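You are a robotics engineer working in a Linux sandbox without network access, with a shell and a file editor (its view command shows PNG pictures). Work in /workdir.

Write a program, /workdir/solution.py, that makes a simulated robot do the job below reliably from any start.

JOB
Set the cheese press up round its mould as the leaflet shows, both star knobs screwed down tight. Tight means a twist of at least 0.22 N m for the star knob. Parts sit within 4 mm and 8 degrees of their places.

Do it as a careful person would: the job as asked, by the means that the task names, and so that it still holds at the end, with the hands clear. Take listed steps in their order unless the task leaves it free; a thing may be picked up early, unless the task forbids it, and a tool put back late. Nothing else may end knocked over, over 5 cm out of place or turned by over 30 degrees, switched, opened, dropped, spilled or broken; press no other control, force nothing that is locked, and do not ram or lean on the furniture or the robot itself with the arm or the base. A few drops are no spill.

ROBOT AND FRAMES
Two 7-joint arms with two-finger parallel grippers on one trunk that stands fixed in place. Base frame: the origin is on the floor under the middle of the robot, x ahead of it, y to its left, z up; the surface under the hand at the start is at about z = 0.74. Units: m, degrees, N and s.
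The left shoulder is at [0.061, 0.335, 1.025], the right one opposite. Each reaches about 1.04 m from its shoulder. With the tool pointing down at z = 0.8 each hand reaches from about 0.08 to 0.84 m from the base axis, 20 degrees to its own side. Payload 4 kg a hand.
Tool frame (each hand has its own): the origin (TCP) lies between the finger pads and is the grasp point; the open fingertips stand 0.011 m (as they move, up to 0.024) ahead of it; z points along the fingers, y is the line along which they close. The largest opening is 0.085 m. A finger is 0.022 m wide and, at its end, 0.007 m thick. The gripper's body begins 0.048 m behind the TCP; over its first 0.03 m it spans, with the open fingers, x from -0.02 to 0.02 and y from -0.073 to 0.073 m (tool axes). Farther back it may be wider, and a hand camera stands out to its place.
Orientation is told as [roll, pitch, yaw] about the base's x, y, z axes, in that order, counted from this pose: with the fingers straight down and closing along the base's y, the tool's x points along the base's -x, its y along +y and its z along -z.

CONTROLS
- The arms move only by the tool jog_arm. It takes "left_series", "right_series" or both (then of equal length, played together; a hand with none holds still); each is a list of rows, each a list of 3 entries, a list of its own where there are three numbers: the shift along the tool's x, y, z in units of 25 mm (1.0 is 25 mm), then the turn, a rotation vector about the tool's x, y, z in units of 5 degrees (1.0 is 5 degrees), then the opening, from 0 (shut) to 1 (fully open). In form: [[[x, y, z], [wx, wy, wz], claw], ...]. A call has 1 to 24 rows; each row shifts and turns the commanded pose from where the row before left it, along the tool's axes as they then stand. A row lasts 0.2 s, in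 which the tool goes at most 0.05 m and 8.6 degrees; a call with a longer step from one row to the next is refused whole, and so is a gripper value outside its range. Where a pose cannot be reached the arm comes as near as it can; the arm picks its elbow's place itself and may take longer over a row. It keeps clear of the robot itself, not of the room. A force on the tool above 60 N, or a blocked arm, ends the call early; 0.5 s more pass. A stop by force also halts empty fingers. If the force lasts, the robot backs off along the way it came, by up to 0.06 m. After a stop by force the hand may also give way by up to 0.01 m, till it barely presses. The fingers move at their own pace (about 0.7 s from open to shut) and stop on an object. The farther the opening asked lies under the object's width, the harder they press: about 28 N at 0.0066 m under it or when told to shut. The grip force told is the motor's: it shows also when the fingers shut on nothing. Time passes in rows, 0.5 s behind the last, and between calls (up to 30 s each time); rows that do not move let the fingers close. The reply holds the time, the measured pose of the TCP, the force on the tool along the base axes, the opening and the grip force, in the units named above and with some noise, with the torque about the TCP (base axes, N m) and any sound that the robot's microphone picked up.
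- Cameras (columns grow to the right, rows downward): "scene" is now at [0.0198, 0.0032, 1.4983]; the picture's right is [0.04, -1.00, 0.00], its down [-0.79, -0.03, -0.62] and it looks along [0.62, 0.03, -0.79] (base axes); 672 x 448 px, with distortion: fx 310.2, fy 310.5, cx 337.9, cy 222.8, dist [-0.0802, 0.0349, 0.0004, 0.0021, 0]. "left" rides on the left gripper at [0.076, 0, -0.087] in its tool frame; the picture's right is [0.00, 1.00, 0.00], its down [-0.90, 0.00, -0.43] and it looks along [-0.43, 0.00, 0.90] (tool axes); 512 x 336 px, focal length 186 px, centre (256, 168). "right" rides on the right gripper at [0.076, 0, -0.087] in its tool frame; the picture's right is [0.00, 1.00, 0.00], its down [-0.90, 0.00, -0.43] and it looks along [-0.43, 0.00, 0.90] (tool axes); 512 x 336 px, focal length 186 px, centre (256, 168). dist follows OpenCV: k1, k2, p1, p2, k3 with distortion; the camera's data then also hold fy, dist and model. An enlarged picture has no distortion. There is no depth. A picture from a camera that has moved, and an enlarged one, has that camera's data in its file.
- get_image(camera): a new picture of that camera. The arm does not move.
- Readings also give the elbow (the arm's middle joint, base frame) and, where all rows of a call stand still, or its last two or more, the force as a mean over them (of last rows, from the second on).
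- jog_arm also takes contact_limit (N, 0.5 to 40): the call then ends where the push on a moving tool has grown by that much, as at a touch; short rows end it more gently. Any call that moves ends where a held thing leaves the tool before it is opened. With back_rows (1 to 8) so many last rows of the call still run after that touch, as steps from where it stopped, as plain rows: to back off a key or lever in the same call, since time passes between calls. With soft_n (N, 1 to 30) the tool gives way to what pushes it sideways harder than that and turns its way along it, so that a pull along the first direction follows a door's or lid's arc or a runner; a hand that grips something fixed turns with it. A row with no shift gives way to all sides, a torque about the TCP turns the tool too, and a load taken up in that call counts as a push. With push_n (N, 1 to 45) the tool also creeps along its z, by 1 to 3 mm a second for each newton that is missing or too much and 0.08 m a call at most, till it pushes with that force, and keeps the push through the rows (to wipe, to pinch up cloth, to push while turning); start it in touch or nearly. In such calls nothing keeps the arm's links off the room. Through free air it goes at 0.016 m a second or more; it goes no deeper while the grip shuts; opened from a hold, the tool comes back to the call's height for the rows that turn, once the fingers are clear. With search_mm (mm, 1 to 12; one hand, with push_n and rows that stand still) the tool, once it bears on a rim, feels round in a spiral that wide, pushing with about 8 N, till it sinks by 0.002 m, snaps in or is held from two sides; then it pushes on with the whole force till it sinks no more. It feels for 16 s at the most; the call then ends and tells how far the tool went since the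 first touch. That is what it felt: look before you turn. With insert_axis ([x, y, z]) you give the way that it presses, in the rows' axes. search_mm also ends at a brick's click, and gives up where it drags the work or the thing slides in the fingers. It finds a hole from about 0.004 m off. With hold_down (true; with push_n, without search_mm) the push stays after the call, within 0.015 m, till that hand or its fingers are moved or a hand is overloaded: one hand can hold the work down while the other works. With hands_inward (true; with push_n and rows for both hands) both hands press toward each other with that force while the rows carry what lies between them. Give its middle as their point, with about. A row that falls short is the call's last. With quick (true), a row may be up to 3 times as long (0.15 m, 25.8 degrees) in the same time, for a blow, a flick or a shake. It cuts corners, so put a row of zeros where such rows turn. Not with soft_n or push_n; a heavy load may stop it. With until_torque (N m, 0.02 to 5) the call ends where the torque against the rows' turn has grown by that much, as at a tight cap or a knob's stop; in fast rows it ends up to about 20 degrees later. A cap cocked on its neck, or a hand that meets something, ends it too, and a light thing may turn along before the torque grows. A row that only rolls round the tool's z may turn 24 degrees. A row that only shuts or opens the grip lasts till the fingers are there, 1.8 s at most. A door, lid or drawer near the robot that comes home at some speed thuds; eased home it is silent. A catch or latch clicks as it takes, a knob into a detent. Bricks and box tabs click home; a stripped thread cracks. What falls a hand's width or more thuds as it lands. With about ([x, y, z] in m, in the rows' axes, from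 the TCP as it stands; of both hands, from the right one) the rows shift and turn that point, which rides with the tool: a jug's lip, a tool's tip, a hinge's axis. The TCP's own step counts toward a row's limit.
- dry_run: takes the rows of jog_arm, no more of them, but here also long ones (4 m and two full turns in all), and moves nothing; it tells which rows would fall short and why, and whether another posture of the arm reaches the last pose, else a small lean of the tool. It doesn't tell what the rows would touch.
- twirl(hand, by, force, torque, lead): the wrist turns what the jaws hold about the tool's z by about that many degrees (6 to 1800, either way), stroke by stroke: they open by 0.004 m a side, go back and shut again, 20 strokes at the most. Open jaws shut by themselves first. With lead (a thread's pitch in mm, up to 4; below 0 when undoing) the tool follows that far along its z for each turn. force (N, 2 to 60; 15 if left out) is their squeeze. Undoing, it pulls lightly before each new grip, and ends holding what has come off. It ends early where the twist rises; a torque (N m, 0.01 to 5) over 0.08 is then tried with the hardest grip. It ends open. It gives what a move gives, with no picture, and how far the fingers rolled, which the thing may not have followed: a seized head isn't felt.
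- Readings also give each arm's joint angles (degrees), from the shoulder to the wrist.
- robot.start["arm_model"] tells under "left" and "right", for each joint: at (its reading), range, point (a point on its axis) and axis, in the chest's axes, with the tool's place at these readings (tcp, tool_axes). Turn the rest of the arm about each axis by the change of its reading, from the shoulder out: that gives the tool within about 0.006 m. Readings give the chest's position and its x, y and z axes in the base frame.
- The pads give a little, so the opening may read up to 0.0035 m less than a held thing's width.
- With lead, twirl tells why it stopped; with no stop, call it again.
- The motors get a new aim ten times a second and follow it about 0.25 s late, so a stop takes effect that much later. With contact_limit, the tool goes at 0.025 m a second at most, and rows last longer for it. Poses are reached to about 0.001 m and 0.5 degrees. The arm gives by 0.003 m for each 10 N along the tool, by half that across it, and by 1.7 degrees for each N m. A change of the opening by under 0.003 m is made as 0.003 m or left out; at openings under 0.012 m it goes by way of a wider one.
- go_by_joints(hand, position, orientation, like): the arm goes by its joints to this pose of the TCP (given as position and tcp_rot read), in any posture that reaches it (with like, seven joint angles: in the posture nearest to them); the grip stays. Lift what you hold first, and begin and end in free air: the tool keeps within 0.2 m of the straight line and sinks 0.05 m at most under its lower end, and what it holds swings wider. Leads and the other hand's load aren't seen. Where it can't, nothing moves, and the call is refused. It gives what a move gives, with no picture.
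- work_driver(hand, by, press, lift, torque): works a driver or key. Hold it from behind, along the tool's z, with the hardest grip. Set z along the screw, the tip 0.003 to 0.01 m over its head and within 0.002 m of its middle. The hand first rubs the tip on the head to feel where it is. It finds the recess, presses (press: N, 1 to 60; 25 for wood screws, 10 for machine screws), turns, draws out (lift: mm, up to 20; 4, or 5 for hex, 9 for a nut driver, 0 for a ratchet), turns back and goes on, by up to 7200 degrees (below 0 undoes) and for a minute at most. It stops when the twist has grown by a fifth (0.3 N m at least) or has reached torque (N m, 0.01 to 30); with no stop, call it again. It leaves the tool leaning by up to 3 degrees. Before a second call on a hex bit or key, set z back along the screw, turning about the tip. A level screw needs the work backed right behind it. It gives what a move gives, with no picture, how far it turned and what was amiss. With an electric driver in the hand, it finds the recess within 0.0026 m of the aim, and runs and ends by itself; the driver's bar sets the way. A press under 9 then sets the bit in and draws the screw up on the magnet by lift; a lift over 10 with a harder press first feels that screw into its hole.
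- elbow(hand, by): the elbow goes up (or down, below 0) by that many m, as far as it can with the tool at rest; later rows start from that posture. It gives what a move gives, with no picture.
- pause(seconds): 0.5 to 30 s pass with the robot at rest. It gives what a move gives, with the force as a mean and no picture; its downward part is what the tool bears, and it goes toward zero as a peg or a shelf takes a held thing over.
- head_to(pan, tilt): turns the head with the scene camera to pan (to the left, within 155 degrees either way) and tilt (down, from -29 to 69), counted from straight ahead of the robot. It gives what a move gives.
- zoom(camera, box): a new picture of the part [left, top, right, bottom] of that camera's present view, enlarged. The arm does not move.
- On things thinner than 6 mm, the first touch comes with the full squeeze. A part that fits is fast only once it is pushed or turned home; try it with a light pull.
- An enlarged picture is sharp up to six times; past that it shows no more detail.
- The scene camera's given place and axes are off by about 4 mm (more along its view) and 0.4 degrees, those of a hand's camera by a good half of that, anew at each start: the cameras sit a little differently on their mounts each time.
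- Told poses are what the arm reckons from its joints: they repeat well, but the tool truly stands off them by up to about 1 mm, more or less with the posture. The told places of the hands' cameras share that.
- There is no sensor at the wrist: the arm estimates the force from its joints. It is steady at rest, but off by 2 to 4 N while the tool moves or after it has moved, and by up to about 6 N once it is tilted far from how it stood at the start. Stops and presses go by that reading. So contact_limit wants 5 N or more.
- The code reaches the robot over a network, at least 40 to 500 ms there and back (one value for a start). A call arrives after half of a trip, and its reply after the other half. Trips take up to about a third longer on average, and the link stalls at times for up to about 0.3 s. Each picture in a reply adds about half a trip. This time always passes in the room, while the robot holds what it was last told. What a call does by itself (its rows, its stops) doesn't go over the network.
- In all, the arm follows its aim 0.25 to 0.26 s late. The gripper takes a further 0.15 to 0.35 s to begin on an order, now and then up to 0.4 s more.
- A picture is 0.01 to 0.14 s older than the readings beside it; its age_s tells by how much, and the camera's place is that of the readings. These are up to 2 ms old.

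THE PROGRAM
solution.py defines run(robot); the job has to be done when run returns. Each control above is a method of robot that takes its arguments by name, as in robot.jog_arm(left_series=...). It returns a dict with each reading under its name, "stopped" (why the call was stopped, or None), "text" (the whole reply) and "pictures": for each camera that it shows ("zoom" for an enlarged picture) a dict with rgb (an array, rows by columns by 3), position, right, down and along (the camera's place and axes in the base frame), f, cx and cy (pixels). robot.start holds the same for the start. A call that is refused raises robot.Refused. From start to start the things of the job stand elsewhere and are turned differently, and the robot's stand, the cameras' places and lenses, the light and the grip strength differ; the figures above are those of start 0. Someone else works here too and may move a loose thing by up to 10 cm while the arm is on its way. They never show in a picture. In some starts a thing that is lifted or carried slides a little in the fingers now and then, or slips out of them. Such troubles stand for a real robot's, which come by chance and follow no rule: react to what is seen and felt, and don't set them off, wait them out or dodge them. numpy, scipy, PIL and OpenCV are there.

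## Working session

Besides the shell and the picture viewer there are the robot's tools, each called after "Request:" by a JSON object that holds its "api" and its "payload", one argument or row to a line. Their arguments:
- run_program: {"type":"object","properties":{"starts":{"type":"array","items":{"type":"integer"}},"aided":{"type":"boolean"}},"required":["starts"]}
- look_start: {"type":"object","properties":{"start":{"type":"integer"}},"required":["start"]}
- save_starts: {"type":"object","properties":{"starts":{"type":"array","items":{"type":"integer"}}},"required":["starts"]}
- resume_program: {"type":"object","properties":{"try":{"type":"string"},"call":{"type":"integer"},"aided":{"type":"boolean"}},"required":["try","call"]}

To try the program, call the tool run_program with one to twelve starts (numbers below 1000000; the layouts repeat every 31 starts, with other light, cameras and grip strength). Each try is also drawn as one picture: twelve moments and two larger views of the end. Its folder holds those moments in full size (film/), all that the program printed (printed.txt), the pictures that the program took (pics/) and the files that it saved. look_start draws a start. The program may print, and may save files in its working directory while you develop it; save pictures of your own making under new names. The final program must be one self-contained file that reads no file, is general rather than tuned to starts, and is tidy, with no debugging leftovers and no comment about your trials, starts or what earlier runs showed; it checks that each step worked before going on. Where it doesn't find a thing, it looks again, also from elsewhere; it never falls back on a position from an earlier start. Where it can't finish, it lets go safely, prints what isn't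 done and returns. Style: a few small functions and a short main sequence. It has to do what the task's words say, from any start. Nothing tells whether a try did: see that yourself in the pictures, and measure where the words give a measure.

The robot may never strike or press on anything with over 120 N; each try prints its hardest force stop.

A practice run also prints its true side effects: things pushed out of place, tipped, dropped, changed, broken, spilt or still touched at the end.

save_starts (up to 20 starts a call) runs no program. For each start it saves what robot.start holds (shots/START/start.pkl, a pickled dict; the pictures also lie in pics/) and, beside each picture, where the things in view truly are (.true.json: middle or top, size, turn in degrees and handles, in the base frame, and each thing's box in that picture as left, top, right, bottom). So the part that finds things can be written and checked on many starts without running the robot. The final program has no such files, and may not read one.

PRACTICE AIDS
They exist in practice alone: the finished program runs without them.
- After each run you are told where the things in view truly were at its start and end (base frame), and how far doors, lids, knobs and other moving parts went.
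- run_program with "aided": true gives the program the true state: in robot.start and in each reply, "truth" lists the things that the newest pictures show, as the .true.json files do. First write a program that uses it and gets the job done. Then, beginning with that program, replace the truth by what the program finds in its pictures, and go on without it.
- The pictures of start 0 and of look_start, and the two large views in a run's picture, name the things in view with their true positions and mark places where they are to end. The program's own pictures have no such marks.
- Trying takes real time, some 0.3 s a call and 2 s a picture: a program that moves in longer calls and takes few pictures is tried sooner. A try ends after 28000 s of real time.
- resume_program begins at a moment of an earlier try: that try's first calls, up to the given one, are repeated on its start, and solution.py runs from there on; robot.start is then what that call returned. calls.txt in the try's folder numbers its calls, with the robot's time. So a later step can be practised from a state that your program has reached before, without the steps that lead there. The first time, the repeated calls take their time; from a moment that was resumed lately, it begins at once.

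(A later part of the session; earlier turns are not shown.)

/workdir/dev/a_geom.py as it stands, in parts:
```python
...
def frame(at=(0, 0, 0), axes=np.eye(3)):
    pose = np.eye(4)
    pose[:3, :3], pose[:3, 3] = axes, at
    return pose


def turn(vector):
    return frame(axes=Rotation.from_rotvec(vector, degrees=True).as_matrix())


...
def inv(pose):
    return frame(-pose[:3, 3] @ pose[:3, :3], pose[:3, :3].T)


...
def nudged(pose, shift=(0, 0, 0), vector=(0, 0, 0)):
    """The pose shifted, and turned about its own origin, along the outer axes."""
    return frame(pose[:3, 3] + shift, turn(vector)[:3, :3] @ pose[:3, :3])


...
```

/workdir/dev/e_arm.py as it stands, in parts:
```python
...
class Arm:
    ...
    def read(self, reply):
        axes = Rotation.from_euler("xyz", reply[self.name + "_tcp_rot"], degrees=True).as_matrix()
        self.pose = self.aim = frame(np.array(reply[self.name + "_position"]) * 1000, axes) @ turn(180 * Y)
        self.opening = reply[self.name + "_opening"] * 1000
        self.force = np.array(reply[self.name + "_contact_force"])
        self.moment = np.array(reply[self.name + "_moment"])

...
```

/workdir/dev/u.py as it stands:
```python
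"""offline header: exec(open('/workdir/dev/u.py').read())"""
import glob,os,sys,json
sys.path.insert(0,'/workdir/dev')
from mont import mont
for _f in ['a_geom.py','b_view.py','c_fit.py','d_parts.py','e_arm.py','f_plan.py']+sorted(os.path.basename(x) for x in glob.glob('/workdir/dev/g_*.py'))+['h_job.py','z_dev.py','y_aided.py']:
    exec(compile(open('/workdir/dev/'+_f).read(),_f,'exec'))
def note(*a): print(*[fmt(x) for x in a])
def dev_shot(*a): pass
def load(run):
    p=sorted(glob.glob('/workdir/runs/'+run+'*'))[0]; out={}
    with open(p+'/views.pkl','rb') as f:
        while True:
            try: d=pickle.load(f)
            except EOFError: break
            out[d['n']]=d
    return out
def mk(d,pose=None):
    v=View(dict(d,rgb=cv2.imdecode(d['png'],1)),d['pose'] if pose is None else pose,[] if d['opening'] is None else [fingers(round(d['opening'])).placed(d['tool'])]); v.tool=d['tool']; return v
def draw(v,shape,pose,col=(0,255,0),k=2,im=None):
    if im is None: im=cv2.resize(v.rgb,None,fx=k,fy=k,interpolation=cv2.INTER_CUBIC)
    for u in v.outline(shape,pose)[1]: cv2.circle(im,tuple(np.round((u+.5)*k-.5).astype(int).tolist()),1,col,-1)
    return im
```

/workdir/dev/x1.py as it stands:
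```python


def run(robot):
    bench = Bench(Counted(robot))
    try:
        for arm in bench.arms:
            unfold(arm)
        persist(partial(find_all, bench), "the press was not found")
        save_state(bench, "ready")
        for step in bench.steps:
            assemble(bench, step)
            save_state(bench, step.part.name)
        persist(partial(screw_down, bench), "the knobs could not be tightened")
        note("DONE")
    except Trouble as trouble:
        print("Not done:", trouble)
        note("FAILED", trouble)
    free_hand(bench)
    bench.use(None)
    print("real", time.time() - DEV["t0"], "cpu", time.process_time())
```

```bash
cd /workdir && python3 - <<'EOF'
exec(open('/workdir/dev/u.py').read())
b=frame((600,0,750))@turn(91*Z)
for i in range(36):
    p=nudged(b,(.1,.1,0),(0,0,.1)); b=p@inv(b)@b
    if i%5==0: print(i,abs(np.linalg.det(b)-1))
EOF
f() { sed -E 's/^\[([0-9]+) r[0-9]+ c[0-9]+\] +/\1 /; s/  +/ /g' | cut -c1-150; }; for s in 34 42; do echo == $s; n=$(grep -n "strokes" runs/026_start$s/log.txt | head -1 | cut -d: -f1); tail -n +$n runs/026_start$s/log.txt | grep -E "strokes|turned|knob 0|TIGHT|TROUBLE" | f | awk '/turned/{t=$3" "$4" e="$5$6$7$8; next} /knob 0/{print $1,t,"->",$3,$4,$NF; t=""; next} {print}' | head -42; done
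```

```text
0 1.1102230246251565e-16
5 2.886579864025407e-15
10 7.045475314271243e-13
15 1.71223479839e-10
20 4.160730626701081e-08
25 1.0110626328385663e-05
30 0.002459890355335226
35 0.8166957988613555
== 34
869 strokes 3.47 left 0.00 79.73 210
884  -> 0.64 -0.28 164.02
900 210.13 False e=[-0.11.181.34][2.9 -> 0.65 208.16 163.29
920 TROUBLE the base is not where it was
962 210.03 False e=[0.170.210.46][ -> knob 0.60 -0.15]
974  -> knob 0.59 0.67]
974 strokes 2.97 left 0.00 78.64 210
984  -> 0.65 -0.54 164.00
1001 210.04 False e=[0.350.050.15][0.1 -> 0.65 207.10 163.28
1020 TROUBLE the base is not where it was
1063 210.14 False e=[0.810.520.47][2.5 -> knob 0.60 -1.32]
1076  -> knob 0.59 ]
1076 strokes 2.97 left 0.00 79.13 210
1085  -> 0.64 -0.03 162.96
1103 209.83 False e=[0.881.020.09][ -> 0.65 205.00 162.25
1123 TROUBLE the base is not where it was
1166 210.13 False e=[0.911.420.08][0.6 -> knob 0.55 -1.89]
1179  -> knob 0.59 0.56]
1179 strokes 2.97 left 0.00 77.78 210
1188  -> 0.64 -0.37 161.29
1205 210.18 False e=[-0.07-0.040.47][ -> 0.66 210.85 160.55
1225 210.28 False e=[0.420.180.86][0.9 -> 0.68 209.82 159.77
1246 210.08 False e=[0.951.270.39][1.6 -> 0.66 210.09 159.04
1266 209.88 False e=[0.70.720.72][ -> 0.69 209.48 158.31
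1286 210.08 False e=[-0.040.550.94][ -> 0.66 205.50 157.60
1307 210.08 False e=[0.140.690.46][ -> 0.43 207.54 156.88
1323 32.48 False e=[-0.37-0.150.92][0.6 -> 0.68 38.60 156.28
1330 strokes 3.08 left 0.00 74.09 210
1333  -> 0.65 -0.27 164.00
1349 210.29 False e=[0.460.490.05][ -> 0.64 210.40 163.28
1370 210.09 False e=[0.530.10.28][ -> 0.68 213.39 162.54
1392 209.99 False e=[1.060.930.61][ -> 0.67 210.71 161.81
1413 210.29 False e=[1.10.510.85][0.5 -> 0.69 209.93 161.08
1434 209.89 False e=[0.750.920.27][ -> 0.66 209.90 160.36
1456 210.29 False e=[0.430.530.59][1.2 -> 0.69 207.89 159.65
1477 210.19 False e=[1.080.781.1] -> 0.65 209.77 158.96
1500 209.99 False e=[0.310.410.79][2.1 -> 0.69 211.26 158.33
1522 209.89 False e=[0.270.730.72][ -> 0.65 209.89 157.90
1547 209.89 False e=[0.550.690.35][ -> 0.68 208.39 158.09
1569 210.29 False e=[-0.240.570.97][-1. -> 0.66 238.25 159.60
1584 1.89 True e=[-0.220.320.33][ -> 0.12 -13.57 163.93
1584 TROUBLE the knob is not where it was
== 42
812 strokes 8.15 left 12.00 34.68 90
828  -> 0.67 -0.02 164.00
841 90.18 False e=[0.540.190.57][ -> 0.68 90.42 163.68
854 89.84 False e=[0.290.380.08][0.1 -> 0.68 89.51 163.37
866 90.00 False e=[0.070.820.59][-1.4 -> 0.67 90.38 163.06
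879 89.92 False e=[-0.320.760.7] -> 0.67 89.68 162.75
892 90.38 False e=[0.140.010.72][ -> 0.69 91.10 162.43
905 90.20 False e=[0.1.010.63][-1.6 -> 0.67 89.49 162.12
918 90.18 False e=[-0.360.541.14][ -> 0.70 90.70 161.80
932 90.32 False e=[-0.41.190.86][-1.9 -> 0.67 89.93 161.49
945 90.18 False e=[-0.41.030.57][1.7 -> 0.67 90.56 161.17
958 90.22 False e=[-0.250.910.49][-1.5 -> 0.66 89.78 160.86
972 89.98 False e=[-0.470.70.9] -> 0.67 90.20 160.55
984 90.08 False e=[-0.1.071.02][ -> 0.65 89.77 160.23
997 90.28 False e=[-0.310.660.63][-1.1 -> 0.69 90.51 159.92
1010 89.90 False e=[-0.471.431.24][-1.2 -> 0.66 89.90 159.61
1022 90.30 False e=[0.080.580.76][0.7 -> 0.69 90.59 159.29
1035 90.18 False e=[-0.440.630.97][ -> 0.66 89.95 158.98
1048 90.02 False e=[-0.230.930.79][ -> 0.67 90.58 158.66
1061 90.36 False e=[-0.360.210.9] -> 0.65 90.07 158.35
1074 90.08 False e=[-0.130.530.92][ -> 0.68 91.77 158.03
1086 90.20 False e=[-0.391.150.74][1.1 -> 0.65 89.92 157.71
1100 89.90 False e=[-0.21.081.25][-0.8 -> 0.66 90.39 157.40
1113 90.08 False e=[-0.260.90.27][ -> 0.66 89.82 157.08
1127 89.98 False e=[-0.541.140.58][3.1 -> 0.66 90.51 156.76
1140 90.22 False e=[-0.321.060.8] -> 0.63 89.92 156.42
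1153 40.68 False e=[-0.950.06-0.43][-0.5 -> 0.18 47.33 156.18
1153 TROUBLE the knob is not where it was
1202  -> knob 0.61 1.05]
1202  -> knob 0.92 -25.50)
1214  -> knob 0.62 0.04]
1222  -> knob 0.38 33.10
1222 TROUBLE the base is not where it was
1243  -> knob 0.71 2.11)
1290 TROUBLE the base is not where it was seen
1308  -> knob 0.55 15.91)
1320  -> knob 0.15 7.02]
1320 TROUBLE the knob is not where it was seen
1334  -> knob 0.55 17.14)
1355  -> knob 0.47 ]
1367  -> knob 0.15 ]
1367 TROUBLE the knob is not where it was seen
```

```bash
cd /workdir; ls dev; wc -l dev/[a-h]_*.py dev/z_dev.py dev/y_aided.py dev/x1.py; cat dev/build.sh; ls runs
```

```text
a_geom.py
b_view.py
build.sh
c_fit.py
cal006.pkl
d_parts.py
e1.py
e2.py
e3.py
e_arm.py
f_plan.py
fitdims.py
g_find.py
h_job.py
lg.sh
lib0.py
meas.py
mont.py
s.py
st.sh
state.py
t.py
u.py
vm.py
x1.py
x2.py
x3.py
x4.py
x5.py
xk.py
y_aided.py
z_dev.py
  154 dev/a_geom.py
   90 dev/b_view.py
   91 dev/c_fit.py
  128 dev/d_parts.py
  178 dev/e_arm.py
  154 dev/f_plan.py
  112 dev/g_find.py
  515 dev/h_job.py
   43 dev/z_dev.py
   69 dev/y_aided.py
   20 dev/x1.py
 1554 total
#!/bin/bash
# usage: build.sh extra files...
cd /workdir/dev
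cat a_geom.py b_view.py c_fit.py d_parts.py e_arm.py f_plan.py $(ls g_*.py 2>/dev/null) h_job.py z_dev.py "$@" > ../solution.py
001_start0
003_start0
004_start0
005_start0
006_start0
006_start10
007_start10
008_start10
009_start10
010_start10
011_start10
012_start10
013_start10
013_start41
014_start10
015_start10
015_start41
016_start0
016_start1
016_start11
016_start2
016_start3
016_start4
016_start5
016_start6
016_start7
016_start8
016_start9
017_start10
018_start41
019_start41
020_start41
021_start34
021_start36
021_start41
022_start41
023_start41
024_start41
025_start41
026_start31
026_start32
026_start33
026_start34
026_start36
026_start42
```

```bash
cd /workdir/dev; cat a_geom.py b_view.py c_fit.py
```

```text
"""Assembles the cheese press. Lengths are in mm, angles in degrees, poses are 4x4 matrices."""
from copy import copy
from dataclasses import dataclass
from functools import cache, partial
from itertools import product, zip_longest

import cv2
import numpy as np
from scipy.spatial.transform import Rotation

X, Y, Z = np.eye(3)


# ---------------------------------------------------------------- poses

def unit(v):
    return v / np.maximum(np.linalg.norm(v, axis=-1, keepdims=True), 1e-9)


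def frame(at=(0, 0, 0), axes=np.eye(3)):
    pose = np.eye(4)
    pose[:3, :3], pose[:3, 3] = axes, at
    return pose


def turn(vector):
    return frame(axes=Rotation.from_rotvec(vector, degrees=True).as_matrix())


def turn_of(pose):
    return Rotation.from_matrix(pose[:3, :3]).as_rotvec(degrees=True)


def inv(pose):
    return frame(-pose[:3, 3] @ pose[:3, :3], pose[:3, :3].T)


def apply(pose, points):
    return np.asarray(points, float) @ pose[:3, :3].T + pose[:3, 3]


def nudged(pose, shift=(0, 0, 0), vector=(0, 0, 0)):
    """The pose shifted, and turned about its own origin, along the outer axes."""
    return frame(pose[:3, 3] + shift, turn(vector)[:3, :3] @ pose[:3, :3])


def raised(pose, height):
    return frame(pose[:3, 3] + height * Z, pose[:3, :3])


def difference(pose, other):
    """The shift and the turn that lead from the other pose to this one."""
    return np.r_[pose[:3, 3] - other[:3, 3], turn_of(pose @ inv(other))]


def angle(a, b):
    return np.degrees(np.arccos(np.clip(unit(a) @ unit(b), -1, 1)))


def heading(v):
    return np.degrees(np.arctan2(v[1], v[0]))


def spaced(first, last, longest):
    return np.linspace(first, last, 1 + int(np.ceil(abs(last - first) / longest)))


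# ---------------------------------------------------------------- shapes

@dataclass
class Shape:
    """Edges are rows of (point, tangent, radius): with a radius, the outline of a round bar."""
    edges: np.ndarray
    distance: callable

    def __add__(self, other):
        return Shape(np.vstack([self.edges, other.edges]),
                     lambda p: np.minimum(self.distance(p), other.distance(p)))

    def placed(self, pose):
        edges = np.c_[apply(pose, self.edges[:, :3]), self.edges[:, 3:6] @ pose[:3, :3].T, self.edges[:, 6]]
        back = inv(pose)
        return Shape(edges, lambda p: self.distance(apply(back, p)))


def path(points, radius=0):
    middles, tangents = (points[1:] + points[:-1]) / 2, unit(np.diff(points, axis=0))
    return np.vstack([np.c_[middles, tangents, np.full(len(middles), r)] for r in {radius, -radius}])


def line(a, b, radius=0, step=3):
    return path(np.linspace(a, b, 2 + int(np.linalg.norm(np.subtract(a, b)) / step)), radius)


def circle(radius, z, x=0, wave=lambda a: 1):
    a = np.radians(np.arange(-.5, 360))
    rows = path(np.c_[x + radius * wave(a) * np.cos(a), radius * wave(a) * np.sin(a), np.full(len(a), z)])
    return rows[::12 if radius < 7 else 6 if radius < 25 else 4]


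def revolved(profile, wave=lambda a: 1):
    """A solid turned from a closed (radius, height) profile that runs outward along its underside first."""
    corners = np.array(profile, float)
    low = np.array([-4, corners[:, 1].min() - 4])
    high = corners.max(0) + 4
    mask = np.zeros(((high - low) * 8).astype(int)[::-1] + 1, np.uint8)
    drawn = np.where([True, False] & (corners == 0), low, corners)
    cv2.fillPoly(mask, [np.round((drawn - low) * 8).astype(np.int32)], 1)
    table = (cv2.distanceTransform(1 - mask, cv2.DIST_L2, 5) - cv2.distanceTransform(mask, cv2.DIST_L2, 5)) / 8

    def distance(p):
        r, z = np.hypot(p[..., 0], p[..., 1]) / wave(np.arctan2(p[..., 1], p[..., 0])), p[..., 2]
        near_r, near_z = np.minimum(r, high[0] - .2), np.clip(z, low[1], high[1] - .2)
        inner = table[((near_z - low[1]) * 8 + .5).astype(int), ((near_r - low[0]) * 8 + .5).astype(int)]
        return inner + np.hypot(r - near_r, z - near_z)

    edges = [circle(r, z, wave=wave) for r, z in corners if r > 0]
    edges += [line((0, 0, z0), (0, 0, z1), r0, 1.5) for (r0, z0), (r1, z1) in zip(corners, corners[1:])
              if r0 == r1 and z1 > z0 + 4 and wave(0) == 1]
    return Shape(np.vstack(edges), distance)


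def box(size, rounding=0):
    half = np.array(size) / 2
    corners = np.array(list(product((-1, 1), repeat=3))) * (half - rounding)
    edges = [line(a, b, rounding, 3 if np.abs(a - b).sum() < 40 else 6) for a, b in product(corners, corners)
             if (a != b).sum() == 1 and a.sum() < b.sum()]

    def distance(p):
        out = np.abs(p) - half + rounding
        return np.linalg.norm(np.maximum(out, 0), axis=-1) + np.minimum(out.max(-1), 0) - rounding

    return Shape(np.vstack(edges), distance)


def block(low, high, rounding=0):
    return box(np.subtract(high, low), rounding).placed(frame(np.add(low, high) / 2))


def with_edges(shape, *edges):
    return Shape(np.vstack([shape.edges, *edges]), shape.distance)


def coil(radius, wire, turns, heights):
    """A spring whose wire is at the given heights after the given numbers of turns."""
    t = np.linspace(0, turns[-1], int(24 * turns[-1]) + 1)
    points = np.c_[radius * np.cos(2 * np.pi * t), radius * np.sin(2 * np.pi * t), np.interp(t, turns, heights)]

    def distance(p):
        laps = np.arctan2(p[..., 1], p[..., 0])[..., None] / (2 * np.pi) % 1 + np.arange(np.ceil(turns[-1]))
        gap = np.abs(np.interp(laps, turns, heights) - p[..., 2:]).min(-1)
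        return np.hypot(np.hypot(p[..., 0], p[..., 1]) - radius, gap) - wire

    return Shape(path(points, wire), distance)


# ---------------------------------------------------------------- pictures

class View:
    """A picture with the pose of its camera, and whatever may stand in front of the things sought."""

    def __init__(self, picture, pose, screens=(), faint=.15):
        self.rgb, self.pose, self.screens, self.faint = picture["rgb"], pose, screens, faint
        self.f, self.centre = picture["f"], np.array([picture["cx"], picture["cy"]]) - .5
        tone = cv2.GaussianBlur(np.sqrt(self.rgb.astype(np.float32) + 8), (0, 0), 1)
        self.slope = [cv2.Sobel(tone, -1, 1, 0) / 8, cv2.Sobel(tone, -1, 0, 1) / 8]
        self.lines = self.thin_lines()

    def thin_lines(self):
        """For each pixel on an edge, the cosine and sine of twice its direction, times its clearness."""
        gx, gy = self.slope
        both = np.dstack([(gx * gx - gy * gy).sum(2), 2 * (gx * gy).sum(2)])
        power = np.linalg.norm(both, axis=2)
        way = np.arctan2(both[..., 1], both[..., 0]) / 2
        step = np.dstack([np.cos(way), np.sin(way)])
        grid = np.dstack(np.meshgrid(np.arange(power.shape[1]), np.arange(power.shape[0])))
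        ridge = (power >= sample(power, grid + step)) & (power > sample(power, grid - step))
        floor = self.faint ** 2 + 6 * np.percentile(power, 35)
        return (both * (ridge / (power + floor))[..., None]).astype(np.float32)

    def past(self, others, part):
        """The same view, knowing that the other parts may hide this one."""
        sight = np.linspace(part.middle, self.pose[:3, 3], 30)
        view = copy(self)
        view.screens = [*self.screens, *(o for o in others if o.distance(sight).min() < part.radius)]
        return view

    def project(self, points, shifts=None):
        """The points' pixels; with shifts, a row of them for each shift."""
        q = np.moveaxis(apply(inv(self.pose), points), -1, 0)
        if shifts is not None:
            q = q[:, None].astype(np.float32) + (shifts @ self.pose[:3, :3]).T[..., None].astype(np.float32)
        depth = np.maximum(q[2], 1) / self.f
        return np.stack([q[0] / depth + float(self.centre[0]), q[1] / depth + float(self.centre[1])], -1)

    def scale(self, point):
        """Pixels for each mm at that point."""
        return self.f / apply(inv(self.pose), point)[2]

    def on_level(self, pixels, z):
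        rays = np.insert((np.asarray(pixels) - self.centre) / self.f, 2, 1, axis=-1) @ self.pose[:3, :3].T
        return self.pose[:3, 3] + rays * (z - self.pose[2, 3]) / rays[..., 2:]

    def outline(self, shape, pose):
        """The shape's edge points that show in this picture, with their pixels and their normals there."""
        eye = apply(inv(pose), self.pose[:3, 3])
        points, tangents, radii = shape.edges[:, :3], shape.edges[:, 3:6], shape.edges[:, 6:]
        sight = eye - points
        side = unit(np.cross(tangents, sight))
        toward = np.cross(side, tangents)
        share = radii / np.maximum((toward * sight).sum(1, keepdims=True), 1.01 * np.abs(radii) + 1e-9)
        points = points + radii * (side * np.sqrt(1 - share ** 2) + toward * share)
        pixels = self.project(apply(pose, points))
        keep = ((pixels > 3) & (pixels < np.array(self.rgb.shape[1::-1]) - 4)).all(1)
        points, tangents, pixels = points[keep], tangents[keep], pixels[keep]
        rays = points[:, None] + unit(eye - points)[:, None] * np.geomspace(1, 110, 34)[:, None]
        keep = shape.distance(rays).min(1, initial=9) > -.25
        for screen in self.screens:
            keep[keep] = screen.distance(apply(pose, rays[keep])).min(1, initial=9) > .3
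        points, pixels = points[keep], pixels[keep]
        along = unit(self.project(apply(pose, points + .1 * tangents[keep])) - pixels)
        return apply(pose, points), pixels, along[:, ::-1] * (1, -1)

    def nearest_edges(self, pixels, normals, reach):
        """How far along each normal the best edge lies, and how clear it is."""
        steps = np.arange(-np.ceil(reach) - 1, np.ceil(reach) + 2)
        spots = pixels[:, None] + normals[:, None] * steps[:, None]
        along = normals[:, None, ::-1] * (1, -1)
        gx, gy = (sum(sample(g, spots + k * along) for k in (-2, 0, 2)) / 3 for g in self.slope)
        nx, ny = normals[:, None, :1], normals[:, None, 1:]
        across = np.linalg.norm(gx * nx + gy * ny, axis=2)
        slanted = np.linalg.norm(gx * ny - gy * nx, axis=2)[:, 1:-1]
        before, here, after = across[:, :-2], across[:, 1:-1], across[:, 2:]
        peak = (here >= before) & (here > after) & (here > 2 * slanted)
        offset = steps[1:-1] + np.where(peak, (before - after) / np.minimum(before - 2 * here + after, -1e-9) / 2, 0)
        clear = peak * here ** 2 / (here ** 2 + self.faint ** 2)
        best = np.arange(len(pixels)), (clear * np.exp(-(offset / reach) ** 2)).argmax(1)
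        return offset[best], clear[best]


def sample(image, spots):
    """The image's values at rows of pixels."""
    return np.concatenate([cv2.remap(image, some.astype(np.float32), None, cv2.INTER_LINEAR)
                           for some in np.split(spots, range(30000, len(spots), 30000))])


# ---------------------------------------------------------------- fitting shapes to pictures

def edge_equations(shape, pose, view, reach):
    """Weighted rows that tie a shift and a turn of the pose to the edges seen within reach mm."""
    points, pixels, normals = view.outline(shape, pose)
    if len(points) == 0:
        return np.zeros((0, 6)), np.zeros(0)
    reach = max(reach * view.scale(points.mean(0)), 1.5)
    offset, clear = view.nearest_edges(pixels, normals, reach)
    depth = apply(inv(view.pose), points)[:, 2:]
    pull = np.c_[normals * view.f, -(normals * (pixels - view.centre)).sum(1)] / depth @ view.pose[:3, :3].T
    rows = np.c_[pull, np.radians(np.cross(points - pose[:3, 3], pull))]
    weight = np.sqrt(clear) / (1 + (2.5 * offset / reach) ** 2) / (reach / 1.5)
    return rows * weight[:, None], offset * weight


def refine(shape, pose, views, stiffness, reaches):
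    """Pull the pose onto the edges; the 6x6 stiffness holds it back toward where it began."""
    first = pose
    for reach in reaches:
        moved = difference(pose, first)
        rows, offsets = zip(*(edge_equations(shape, pose, view, reach) for view in views))
        step = np.linalg.lstsq(np.vstack([*rows, stiffness]), np.concatenate([*offsets, -stiffness @ moved]))[0]
        pose = nudged(pose, step[:3], step[3:])
    return pose


def stiff(shifts, turns, axes=np.eye(3)):
    """Stiffness for the given spreads of shift and turn along the given axes."""
    spreads = np.r_[np.ones(3) * shifts, np.ones(3) * turns]
    return np.kron(np.eye(2), axes.T) / spreads[:, None]


def agreement(shape, pose, views):
    """The share of the shape's visible edges that the pictures show."""
    hits = [np.zeros(8)]
    for view in views:
        points, pixels, normals = view.outline(shape, pose)
        if len(points):
            slack = max(.3 * view.scale(points.mean(0)), 1)
            offset, clear = view.nearest_edges(pixels, normals, slack)
            hits.append(clear * np.exp(-(offset / slack) ** 2))
    return np.concatenate(hits).mean()


def matches(shape, guesses, views, shifts, blur):
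    """How well the shape meets the pictures' edges, for each guessed pose moved by each shift."""
    totals, counts = np.zeros((len(guesses), len(shifts))), np.full((len(guesses), 1), 8)
    for view in views:
        shrink = min(1, 1.2 / (blur * view.scale(guesses[0][:3, 3])))
        lines = cv2.resize(view.lines, None, fx=shrink, fy=shrink, interpolation=cv2.INTER_AREA)
        lines = cv2.GaussianBlur(lines, (0, 0), 1.2) / shrink
        for i, pose in enumerate(guesses):
            points, _, normals = view.outline(shape, pose)
            if len(points):
                some = slice(None, None, 1 + len(points) // 140)
                spots = (view.project(points[some], shifts) + .5) * shrink - .5
                nx, ny = normals[some].T.astype(np.float32)
                found = sample(lines, spots)
                match = found[..., 0] * (nx * nx - ny * ny) + found[..., 1] * (2 * nx * ny)
                totals[i] += np.clip(match, -.1, .3).mean(1) * len(points)
                counts[i] += len(points)
    return totals / counts


def peaks(values, places, apart, count):
    """The indices of the highest values whose places lie so far apart."""
    values = values.copy()
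    for _ in range(count):
        best = values.argmax()
        if values[best] > -np.inf:
            yield best
        values[np.linalg.norm(places - places[best], axis=1) < apart] = -np.inf


def grid(reach, step, axes=np.eye(3)):
    marks = [np.arange(-(r // step), r // step + 1) * step for r in reach]
    return np.stack(np.meshgrid(*marks), -1).reshape(-1, 3) @ axes.T


def locate(shape, guesses, views, shifts, stiffness, blur=1.2, tries=6):
    """The pose near one of the guesses that suits the pictures best, and its agreement."""
    found = [(values[i], nudged(pose, shifts[i]))
             for pose, values in zip(guesses, matches(shape, guesses, views, shifts, blur))
             for i in peaks(values, shifts, 3 * blur, 3)]
    reaches = np.geomspace(2 * max(blur, 1.2), .3, 7)
    poses = [refine(shape, pose, views, stiffness, reaches) for _, pose in sorted(found, key=lambda f: -f[0])[:tries]]
    best = refine(shape, max(poses, key=lambda pose: agreement(shape, pose, views)), views, stiffness, reaches[2:])
    return best, agreement(shape, best, views)
```

```bash
cd /workdir/dev; cat d_parts.py e_arm.py
```

```text
# ---------------------------------------------------------------- the parts

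TABLE, BOARD, ROD_X, ROD_TOP = 740, 750, 82.3, 168
KNOB_SEAT, PITCH, TURNS = 156.5, 1.25, 6

# Redness, blueness, brightness and busyness against the board's grey, in the order of finding.
TONES = {"mould": (.04, -.09, .33, .03), "follower": (-.37, .32, -.3, .04),
         "tray": (.01, -.02, -.17, .01), "dark bar": (.29, -.22, -.6, .12), "pale bar": (.19, -.34, 0, .12),
         "pusher block": (.37, -.34, -.78, .06), "pin": (.8, -.02, -.9, .18), "knob": (.08, -.18, -.6, .17),
         "spring cup": (.03, -.02, -.94, .18), "spring": (.03, -.03, -.22, .23)}


@dataclass(eq=False)
class Part:
    """Grips are (cost, pose of the fingertips in the part), tilts the ways in which it may rest.
    The part fits the same every spin degrees."""
    name: str
    shape: Shape
    width: float = 0
    grips: list = ()
    tilts: tuple = (0,)
    spin: int = 15
    pose: np.ndarray = None

    def __post_init__(self):
        points = self.shape.edges[:, :3]
        self.height = points[:, 2].max()
        self.radius = np.linalg.norm(points - self.height / 2 * Z, axis=1).max() + 2

    @property
    def middle(self):
        return apply(self.pose, self.height / 2 * Z)

    def distance(self, points):
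        return self.shape.distance(apply(inv(self.pose), points))

    def twins(self):
        """The poses in which the part looks as it does now; a spring may be used either way up."""
        return [self.pose, self.pose @ frame(30.1 * Z) @ turn(180 * X)] if self.name == "spring" else [self.pose]


def pinches(low, shifts=(0,), leans=(0, 12, -12, 22, -22, 33, -33, 45, -45)):
    """Grips from above, leaning about the closing line, with the pads' lowest corner at the given height."""
    grips = []
    for lean, shift in product(leans, shifts):
        side = np.sign(lean) or 1
        corner = frame((side * (11 * (1 - abs(lean) / 45) + shift), 0, low)) @ turn(lean * Y) @ turn(180 * X)
        grips.append((abs(lean) / 15 + abs(shift) / 12, corner @ frame((-side * 11, 0, 0))))
    return grips


def star(depth):
    return lambda a: 1 - depth * (1 - np.cos(6 * a)) / 2


def make_base():
    rod = revolved([(0, 26), (3.85, 26), (3.85, 166.7), (3, ROD_TOP), (0, ROD_TOP)])
    ring = revolved([(46.5, 20), (50, 20), (50, 25), (48, 25), (46.5, 23.5)])
    plate = block((-105, -62, 0), (105, 62, 20), 2.3)
    return Part("base", plate + ring + rod.placed(frame(ROD_X * X)) + rod.placed(frame(-ROD_X * X)), spin=180)


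def make_tray():
    shape = revolved([(0, 0), (44.6, 0), (52, 20), (49.3, 20), (42.4, 4.7), (38.4, 4.7), (38.4, 8.5),
                      (36.8, 8.5), (35.5, 4.7), (0, 4.7)])
    wall = frame((0, 46.4, 9.5)) @ turn(-22 * X)
    grips = [(cost, wall @ grip) for cost, grip in pinches(0, leans=(0, 12, -12, 22, -22))]
    return Part("tray", shape, 3.5, grips, (0, 8))


def make_mould():
    shape = revolved([(0, 0), (35, 0), (35, 50), (32.45, 50), (32.45, 29.3), (0, 29.3)])
    return Part("mould", shape, 70, pinches(27), (0, 12, 90))


def make_follower():
    shape = revolved([(0, 0), (30, 0), (31, 1), (31, 7), (30, 8), (10, 8), (10, 30.6), (8.6, 32), (0, 32)])
    return Part("follower", shape, 20, pinches(15), (0, 14))


def make_pusher():
    shape = revolved([(0, 0), (19.4, 0), (20, .6), (20, 33.4), (19.4, 34), (0, 34)])
    return Part("pusher block", shape, 40, pinches(16), (0, 14, 28, 90))


def make_bar(name, height, middle):
    holes = [circle(r, z, x) for x, r in ((-ROD_X, 4.78), (0, middle), (ROD_X, 4.78)) for z in (0, height)]
    shape = with_edges(block((-102, -14, 0), (102, 14, height)), *holes)
    return Part(name, shape, 28, pinches(2, (0, 20, -20, 40, -40)), (0, 13, 26), 180)


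def make_cup():
    shape = revolved([(4.6, 0), (13.7, 0), (14, .3), (14, 10), (12.5, 10), (11.55, 9), (11.55, 4), (5.4, 4), (4.6, 3.1)])
    return Part("spring cup", shape, 28, pinches(1.7), (0, 18, 36))


def make_spring():
    return Part("spring", coil(8.83, 2.05, [0, 1, 5, 6], [2.45, 3.2, 26.8, 27.7]), 21.8, pinches(9, (0, 7)), (0, 25, 90))


def make_pin():
    shape = revolved([(0, 0), (2.9, 0), (3.8, .9), (3.8, 63.1), (2.9, 64), (0, 64)])
    bands = [circle(3.8, z + side) for z in (46, 51, 56) for side in (-.8, .8)]
    return Part("pin", with_edges(shape, *bands), 7.6, pinches(42, (0, 12.5)), (0, 90))


def make_knob():
    grip = revolved([(4.28, 6.4), (16.7, 6.4), (18.1, 7.8), (18.1, 17.6), (16.7, 19), (4.28, 19)], star(.145))
    grip.edges = grip.edges[np.hypot(*grip.edges[:, :2].T) > 6]
    hub = revolved([(4.28, 0), (9, 0), (9, 6.4), (4.28, 6.4)])
    shape = with_edges(grip + hub, circle(9.8, 19, wave=star(.18)), circle(4.28, 19))
    return Part("knob", shape, 33, pinches(6), (0, 14, 30), 60)


def make_board():
    """The parts board with its rests, pegs and pin holder, and the table under it."""
    shape = block((-390, -150, 0), (390, 150, 10))
    for x, y in product((-55, 55), (62, 112)):
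        shape += block((x - 3, y - 18, 10), (x + 3, y + 18, 18))
    for x, y, radius, top in ((-255, 25, 5.5, 20), (255, 25, 5.5, 20), (-190, 5, 11, 24)):
        shape += revolved([(0, 10), (radius, 10), (radius, top), (0, top)]).placed(frame((x, y, 0)))
    return Part("board", shape + Shape(np.zeros((0, 7)), lambda p: p[..., 2]), spin=180)


def make_leaflet():
    return Part("leaflet", block((-210, -6, 0), (210, 6, 325)))


# ---------------------------------------------------------------- the arms

MOUNT = frame((76, 0, -87)) @ turn(-25.4 * Y) @ turn(90 * Z)
UPPER_ARM, FOREARM, WRIST, OPEN = 420.8, 314.4, 309.5, 85


def fingertip(width):
    """How far the fingertips stand ahead of the TCP at that opening."""
    return np.sqrt(57.5 ** 2 - (width / 2 - 5.7) ** 2) - 33


@cache
def pad():
    """A finger's end, with the middle of its inner tip edge at the origin."""
    a = np.radians(np.arange(0, 91, 15))
    arc = (6.15, -4.8) + 4.8 * np.c_[np.cos(a), np.sin(a)]
    edges = [line((6.15, 0, -4.8), (6.15, 6.65, -4.8), 4.8, .4), line((10.95, 1.55, -37.45), (10.95, 6.65, -37.45), 0, .4)]
    for y in (0, 1.55, 6.65):
        edges.append(line((-6.15, y, 0), (6.15, y, 0), 0, 1))
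        for side in (1, -1):
            edges += [path(np.c_[side * arc[:, 0], np.full(len(a), y), arc[:, 1]]),
                      line((side * 10.95, y, -37.45), (side * 10.95, y, -4.8), 0, 1.5)]
    slab, corners = block((-10.95, 0, -37.45), (10.95, 6.65, 0)), block((-10.95, -99, -99), (10.95, 99, 0), 4.8)
    return Shape(np.vstack(edges), lambda p: np.maximum(slab.distance(p), corners.distance(p)))


def pair(shape):
    return shape + shape.placed(frame(axes=np.diag([1., -1, 1])))


@cache
def fingers(width):
    finger = Shape(pad().edges[::3], pad().distance) + block((-9, 6.5, -38), (9, 13, -11)) + block((-20, 0, -58), (20, 33, -38))
    link = block((-21, 7, -90), (21, width / 2 + 36, min(fingertip(width) - 50, -33)))
    return pair(finger.placed(frame((0, width / 2, fingertip(width)))) + link) + block((-24, -10, -90), (24, 10, -57))


@cache
def gripper(width):
    """The whole hand, with some room to spare round its body and its camera."""
    body = block((-45, -50, -150), (45, 50, -76), 12) + block((-54, -54, -370), (54, 54, -130), 30)
    return fingers(width) + body + block((40, -30, -130), (108, 30, -70), 8)


def camera_pose(picture):
    axes = Rotation.from_matrix(np.transpose([picture[key] for key in ("right", "down", "along")]))
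    return frame(np.array(picture["position"]) * 1000, axes.as_matrix())


def zoom(robot, camera, lens, point, radius):
    """An enlarged picture round a point that is given in the camera's axes."""
    size = np.array(lens["rgb"].shape[1::-1])
    scale = lens["f"] / max(point[2], 1)
    half = size * np.clip(radius * scale / size[1], 1 / 12, 1 / 2)
    middle = np.clip(point[:2] * scale + (lens["cx"], lens["cy"]), half, size - half)
    return robot.zoom(camera=camera, box=np.r_[middle - half, middle + half].tolist())["pictures"]["zoom"]


def swing(pose):
    """The turn that leans the tool from pointing straight down."""
    return unit(np.cross(-Z, pose[:3, 2])) * angle(-Z, pose[:3, 2])


def hand_pose(position, lean, twist):
    return frame(position) @ turn(lean) @ turn(twist * Z) @ turn(180 * X)


class Trouble(Exception):
    """A step did not go as meant."""


class Arm:
    """The pose is where the tool is read to be, the aim where it was last sent.
    The hold is the load's pose in the tool, the source the tool's pose as it took the load."""

    def __init__(self, robot, name, side):
        self.robot, self.name, self.side = robot, name, side
        self.shoulder = np.array([61, 335 * side, 1025])
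        self.width, self.mount, self.load, self.hold, self.source = OPEN, MOUNT, None, None, None
        self.read(robot.start)
        self.lens = robot.start["pictures"][name]
        self.lens_offset = difference(camera_pose(self.lens), self.pose @ MOUNT)[:3]

    def read(self, reply):
        axes = Rotation.from_euler("xyz", reply[self.name + "_tcp_rot"], degrees=True).as_matrix()
        self.pose = self.aim = frame(np.array(reply[self.name + "_position"]) * 1000, axes) @ turn(180 * Y)
        self.opening = reply[self.name + "_opening"] * 1000
        self.force = np.array(reply[self.name + "_contact_force"])
        self.moment = np.array(reply[self.name + "_moment"])

    def call(self, control, **arguments):
        try:
            reply = getattr(self.robot, control)(**arguments)
        except self.robot.Refused as refusal:
            raise Trouble(f"the {self.name} arm refused to move: {refusal}")
        self.read(reply)
        dev_call(self, control, arguments, reply)  #DEV
        if self.load and (self.opening < max(self.load.width - 5.5, 1.2) or "left the tool" in str(reply["stopped"])):
            part, self.load = self.load, None
            raise Trouble(f"the {part.name} slipped out")
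        return reply

    def strain(self, pose):
        """Near zero where the arm is at ease, infinite where it cannot go."""
        wrist = apply(pose, -WRIST * Z) - self.shoulder
        span, along = np.linalg.norm(wrist), unit(wrist)
        if not 310 < span < 724:
            return np.inf
        share = (UPPER_ARM ** 2 - FOREARM ** 2 + span ** 2) / (2 * span)
        elbow = share * along + np.sqrt(UPPER_ARM ** 2 - share ** 2) * unit(Z - along * along[2])
        forearm = (wrist - elbow) @ pose[:3, :3]
        bend, roll, lean = angle(forearm, Z), abs(heading(forearm)), angle(pose[:3, 2], -Z)
        across = -self.side * (wrist[1] + self.shoulder[1])
        if not 15 < bend < 112 or roll > 155 or lean > 58 or across > 200:
            return np.inf
        excess = np.array([(span - 680) / 20, (380 - span) / 50, (bend - 100) / 8, (35 - bend) / 10,
                           (roll - 110) / 35, (lean - 20) / 25, across / 100])
        return (np.maximum(excess, 0) ** 2).sum()

    def twist(self, pose):
        """The camera's heading round the tool, counted so that it never passes the wrist's stop."""
        outward = heading(pose[:3, 3] - self.shoulder)
        return outward + (heading((turn(-swing(pose)) @ pose)[:3, 0]) - outward + 180) % 360 - 180

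    def route(self, corners, step=30):
        """The poses, one for each row, on straight lines through the corners."""
        poses = []
        for ends in zip(corners, corners[1:]):
            first, last = (np.r_[pose[:3, 3], swing(pose), self.twist(pose)] for pose in ends)
            shift, lean, twist = (np.linalg.norm(change) for change in np.split(last - first, [3, 6]))
            count = int(np.ceil(max(shift / step, (lean + twist) / 8)))
            poses += [hand_pose(v[:3], v[3:6], v[6]) for v in np.linspace(first, last, count + 1)[1:]]
        return poses

    def follow(self, poses, **options):
        """Play one row for each pose; true if nothing stopped the arm."""
        for some in (poses[i:i + 24] for i in range(0, len(poses), 24)):
            steps = [inv(a) @ b for a, b in zip([self.aim, *some], some)]
            rows = [[(step[:3, 3] / 25).tolist(), (turn_of(step) / 5).tolist(), self.width / OPEN] for step in steps]
            if self.call("jog_arm", **{self.name + "_series": rows}, **options)["stopped"]:
                return False
            error = difference(self.pose, some[-1])
            if np.linalg.norm(error) < 3.5:
                self.aim = nudged(some[-1], error[:3] / 6, error[3:] / 6)
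            else: note("    OFF", error)  #DEV
        return True

    def move(self, *corners, step=30, **options):
        return self.follow(self.route([self.aim, *corners], step) + [corners[-1]], **options)

    def grip(self, width):
        self.width = float(np.clip(width, 0, OPEN))
        self.follow([self.aim] * 4)

    def calibrate(self):
        """Find how the camera sits on its mount from the look of the open fingers; true if they were seen."""
        points = apply(inv(MOUNT), [(0, -45, -3), (0, 45, -3)])
        views = [View(zoom(self.robot, self.name, self.lens, point, 25), MOUNT) for point in points]
        pads = pair(pad().placed(frame((0, 42.65, 10.95))))
        pose, score = locate(pads, [np.eye(4)], views, grid((8, 8, 10), 1), stiff(5, .1), 1)
        note("calibrated", self.name, score, difference(inv(pose) @ MOUNT, MOUNT))  #DEV
        if score > .55:
            self.mount = inv(pose) @ MOUNT
        return score > .55

    def placed(self, picture):
        """The tool's pose as this picture of its camera was taken."""
        return nudged(camera_pose(picture), -self.lens_offset) @ inv(MOUNT)

    def look(self, point, radius):
        picture = zoom(self.robot, self.name, self.lens, apply(inv(self.pose @ self.mount), point), radius)
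        tool = self.placed(picture)
        view = View(picture, tool @ self.mount, [fingers(round(self.opening)).placed(tool)])
        view.tool = tool
        view.opening = self.opening  #DEV
        return view
```

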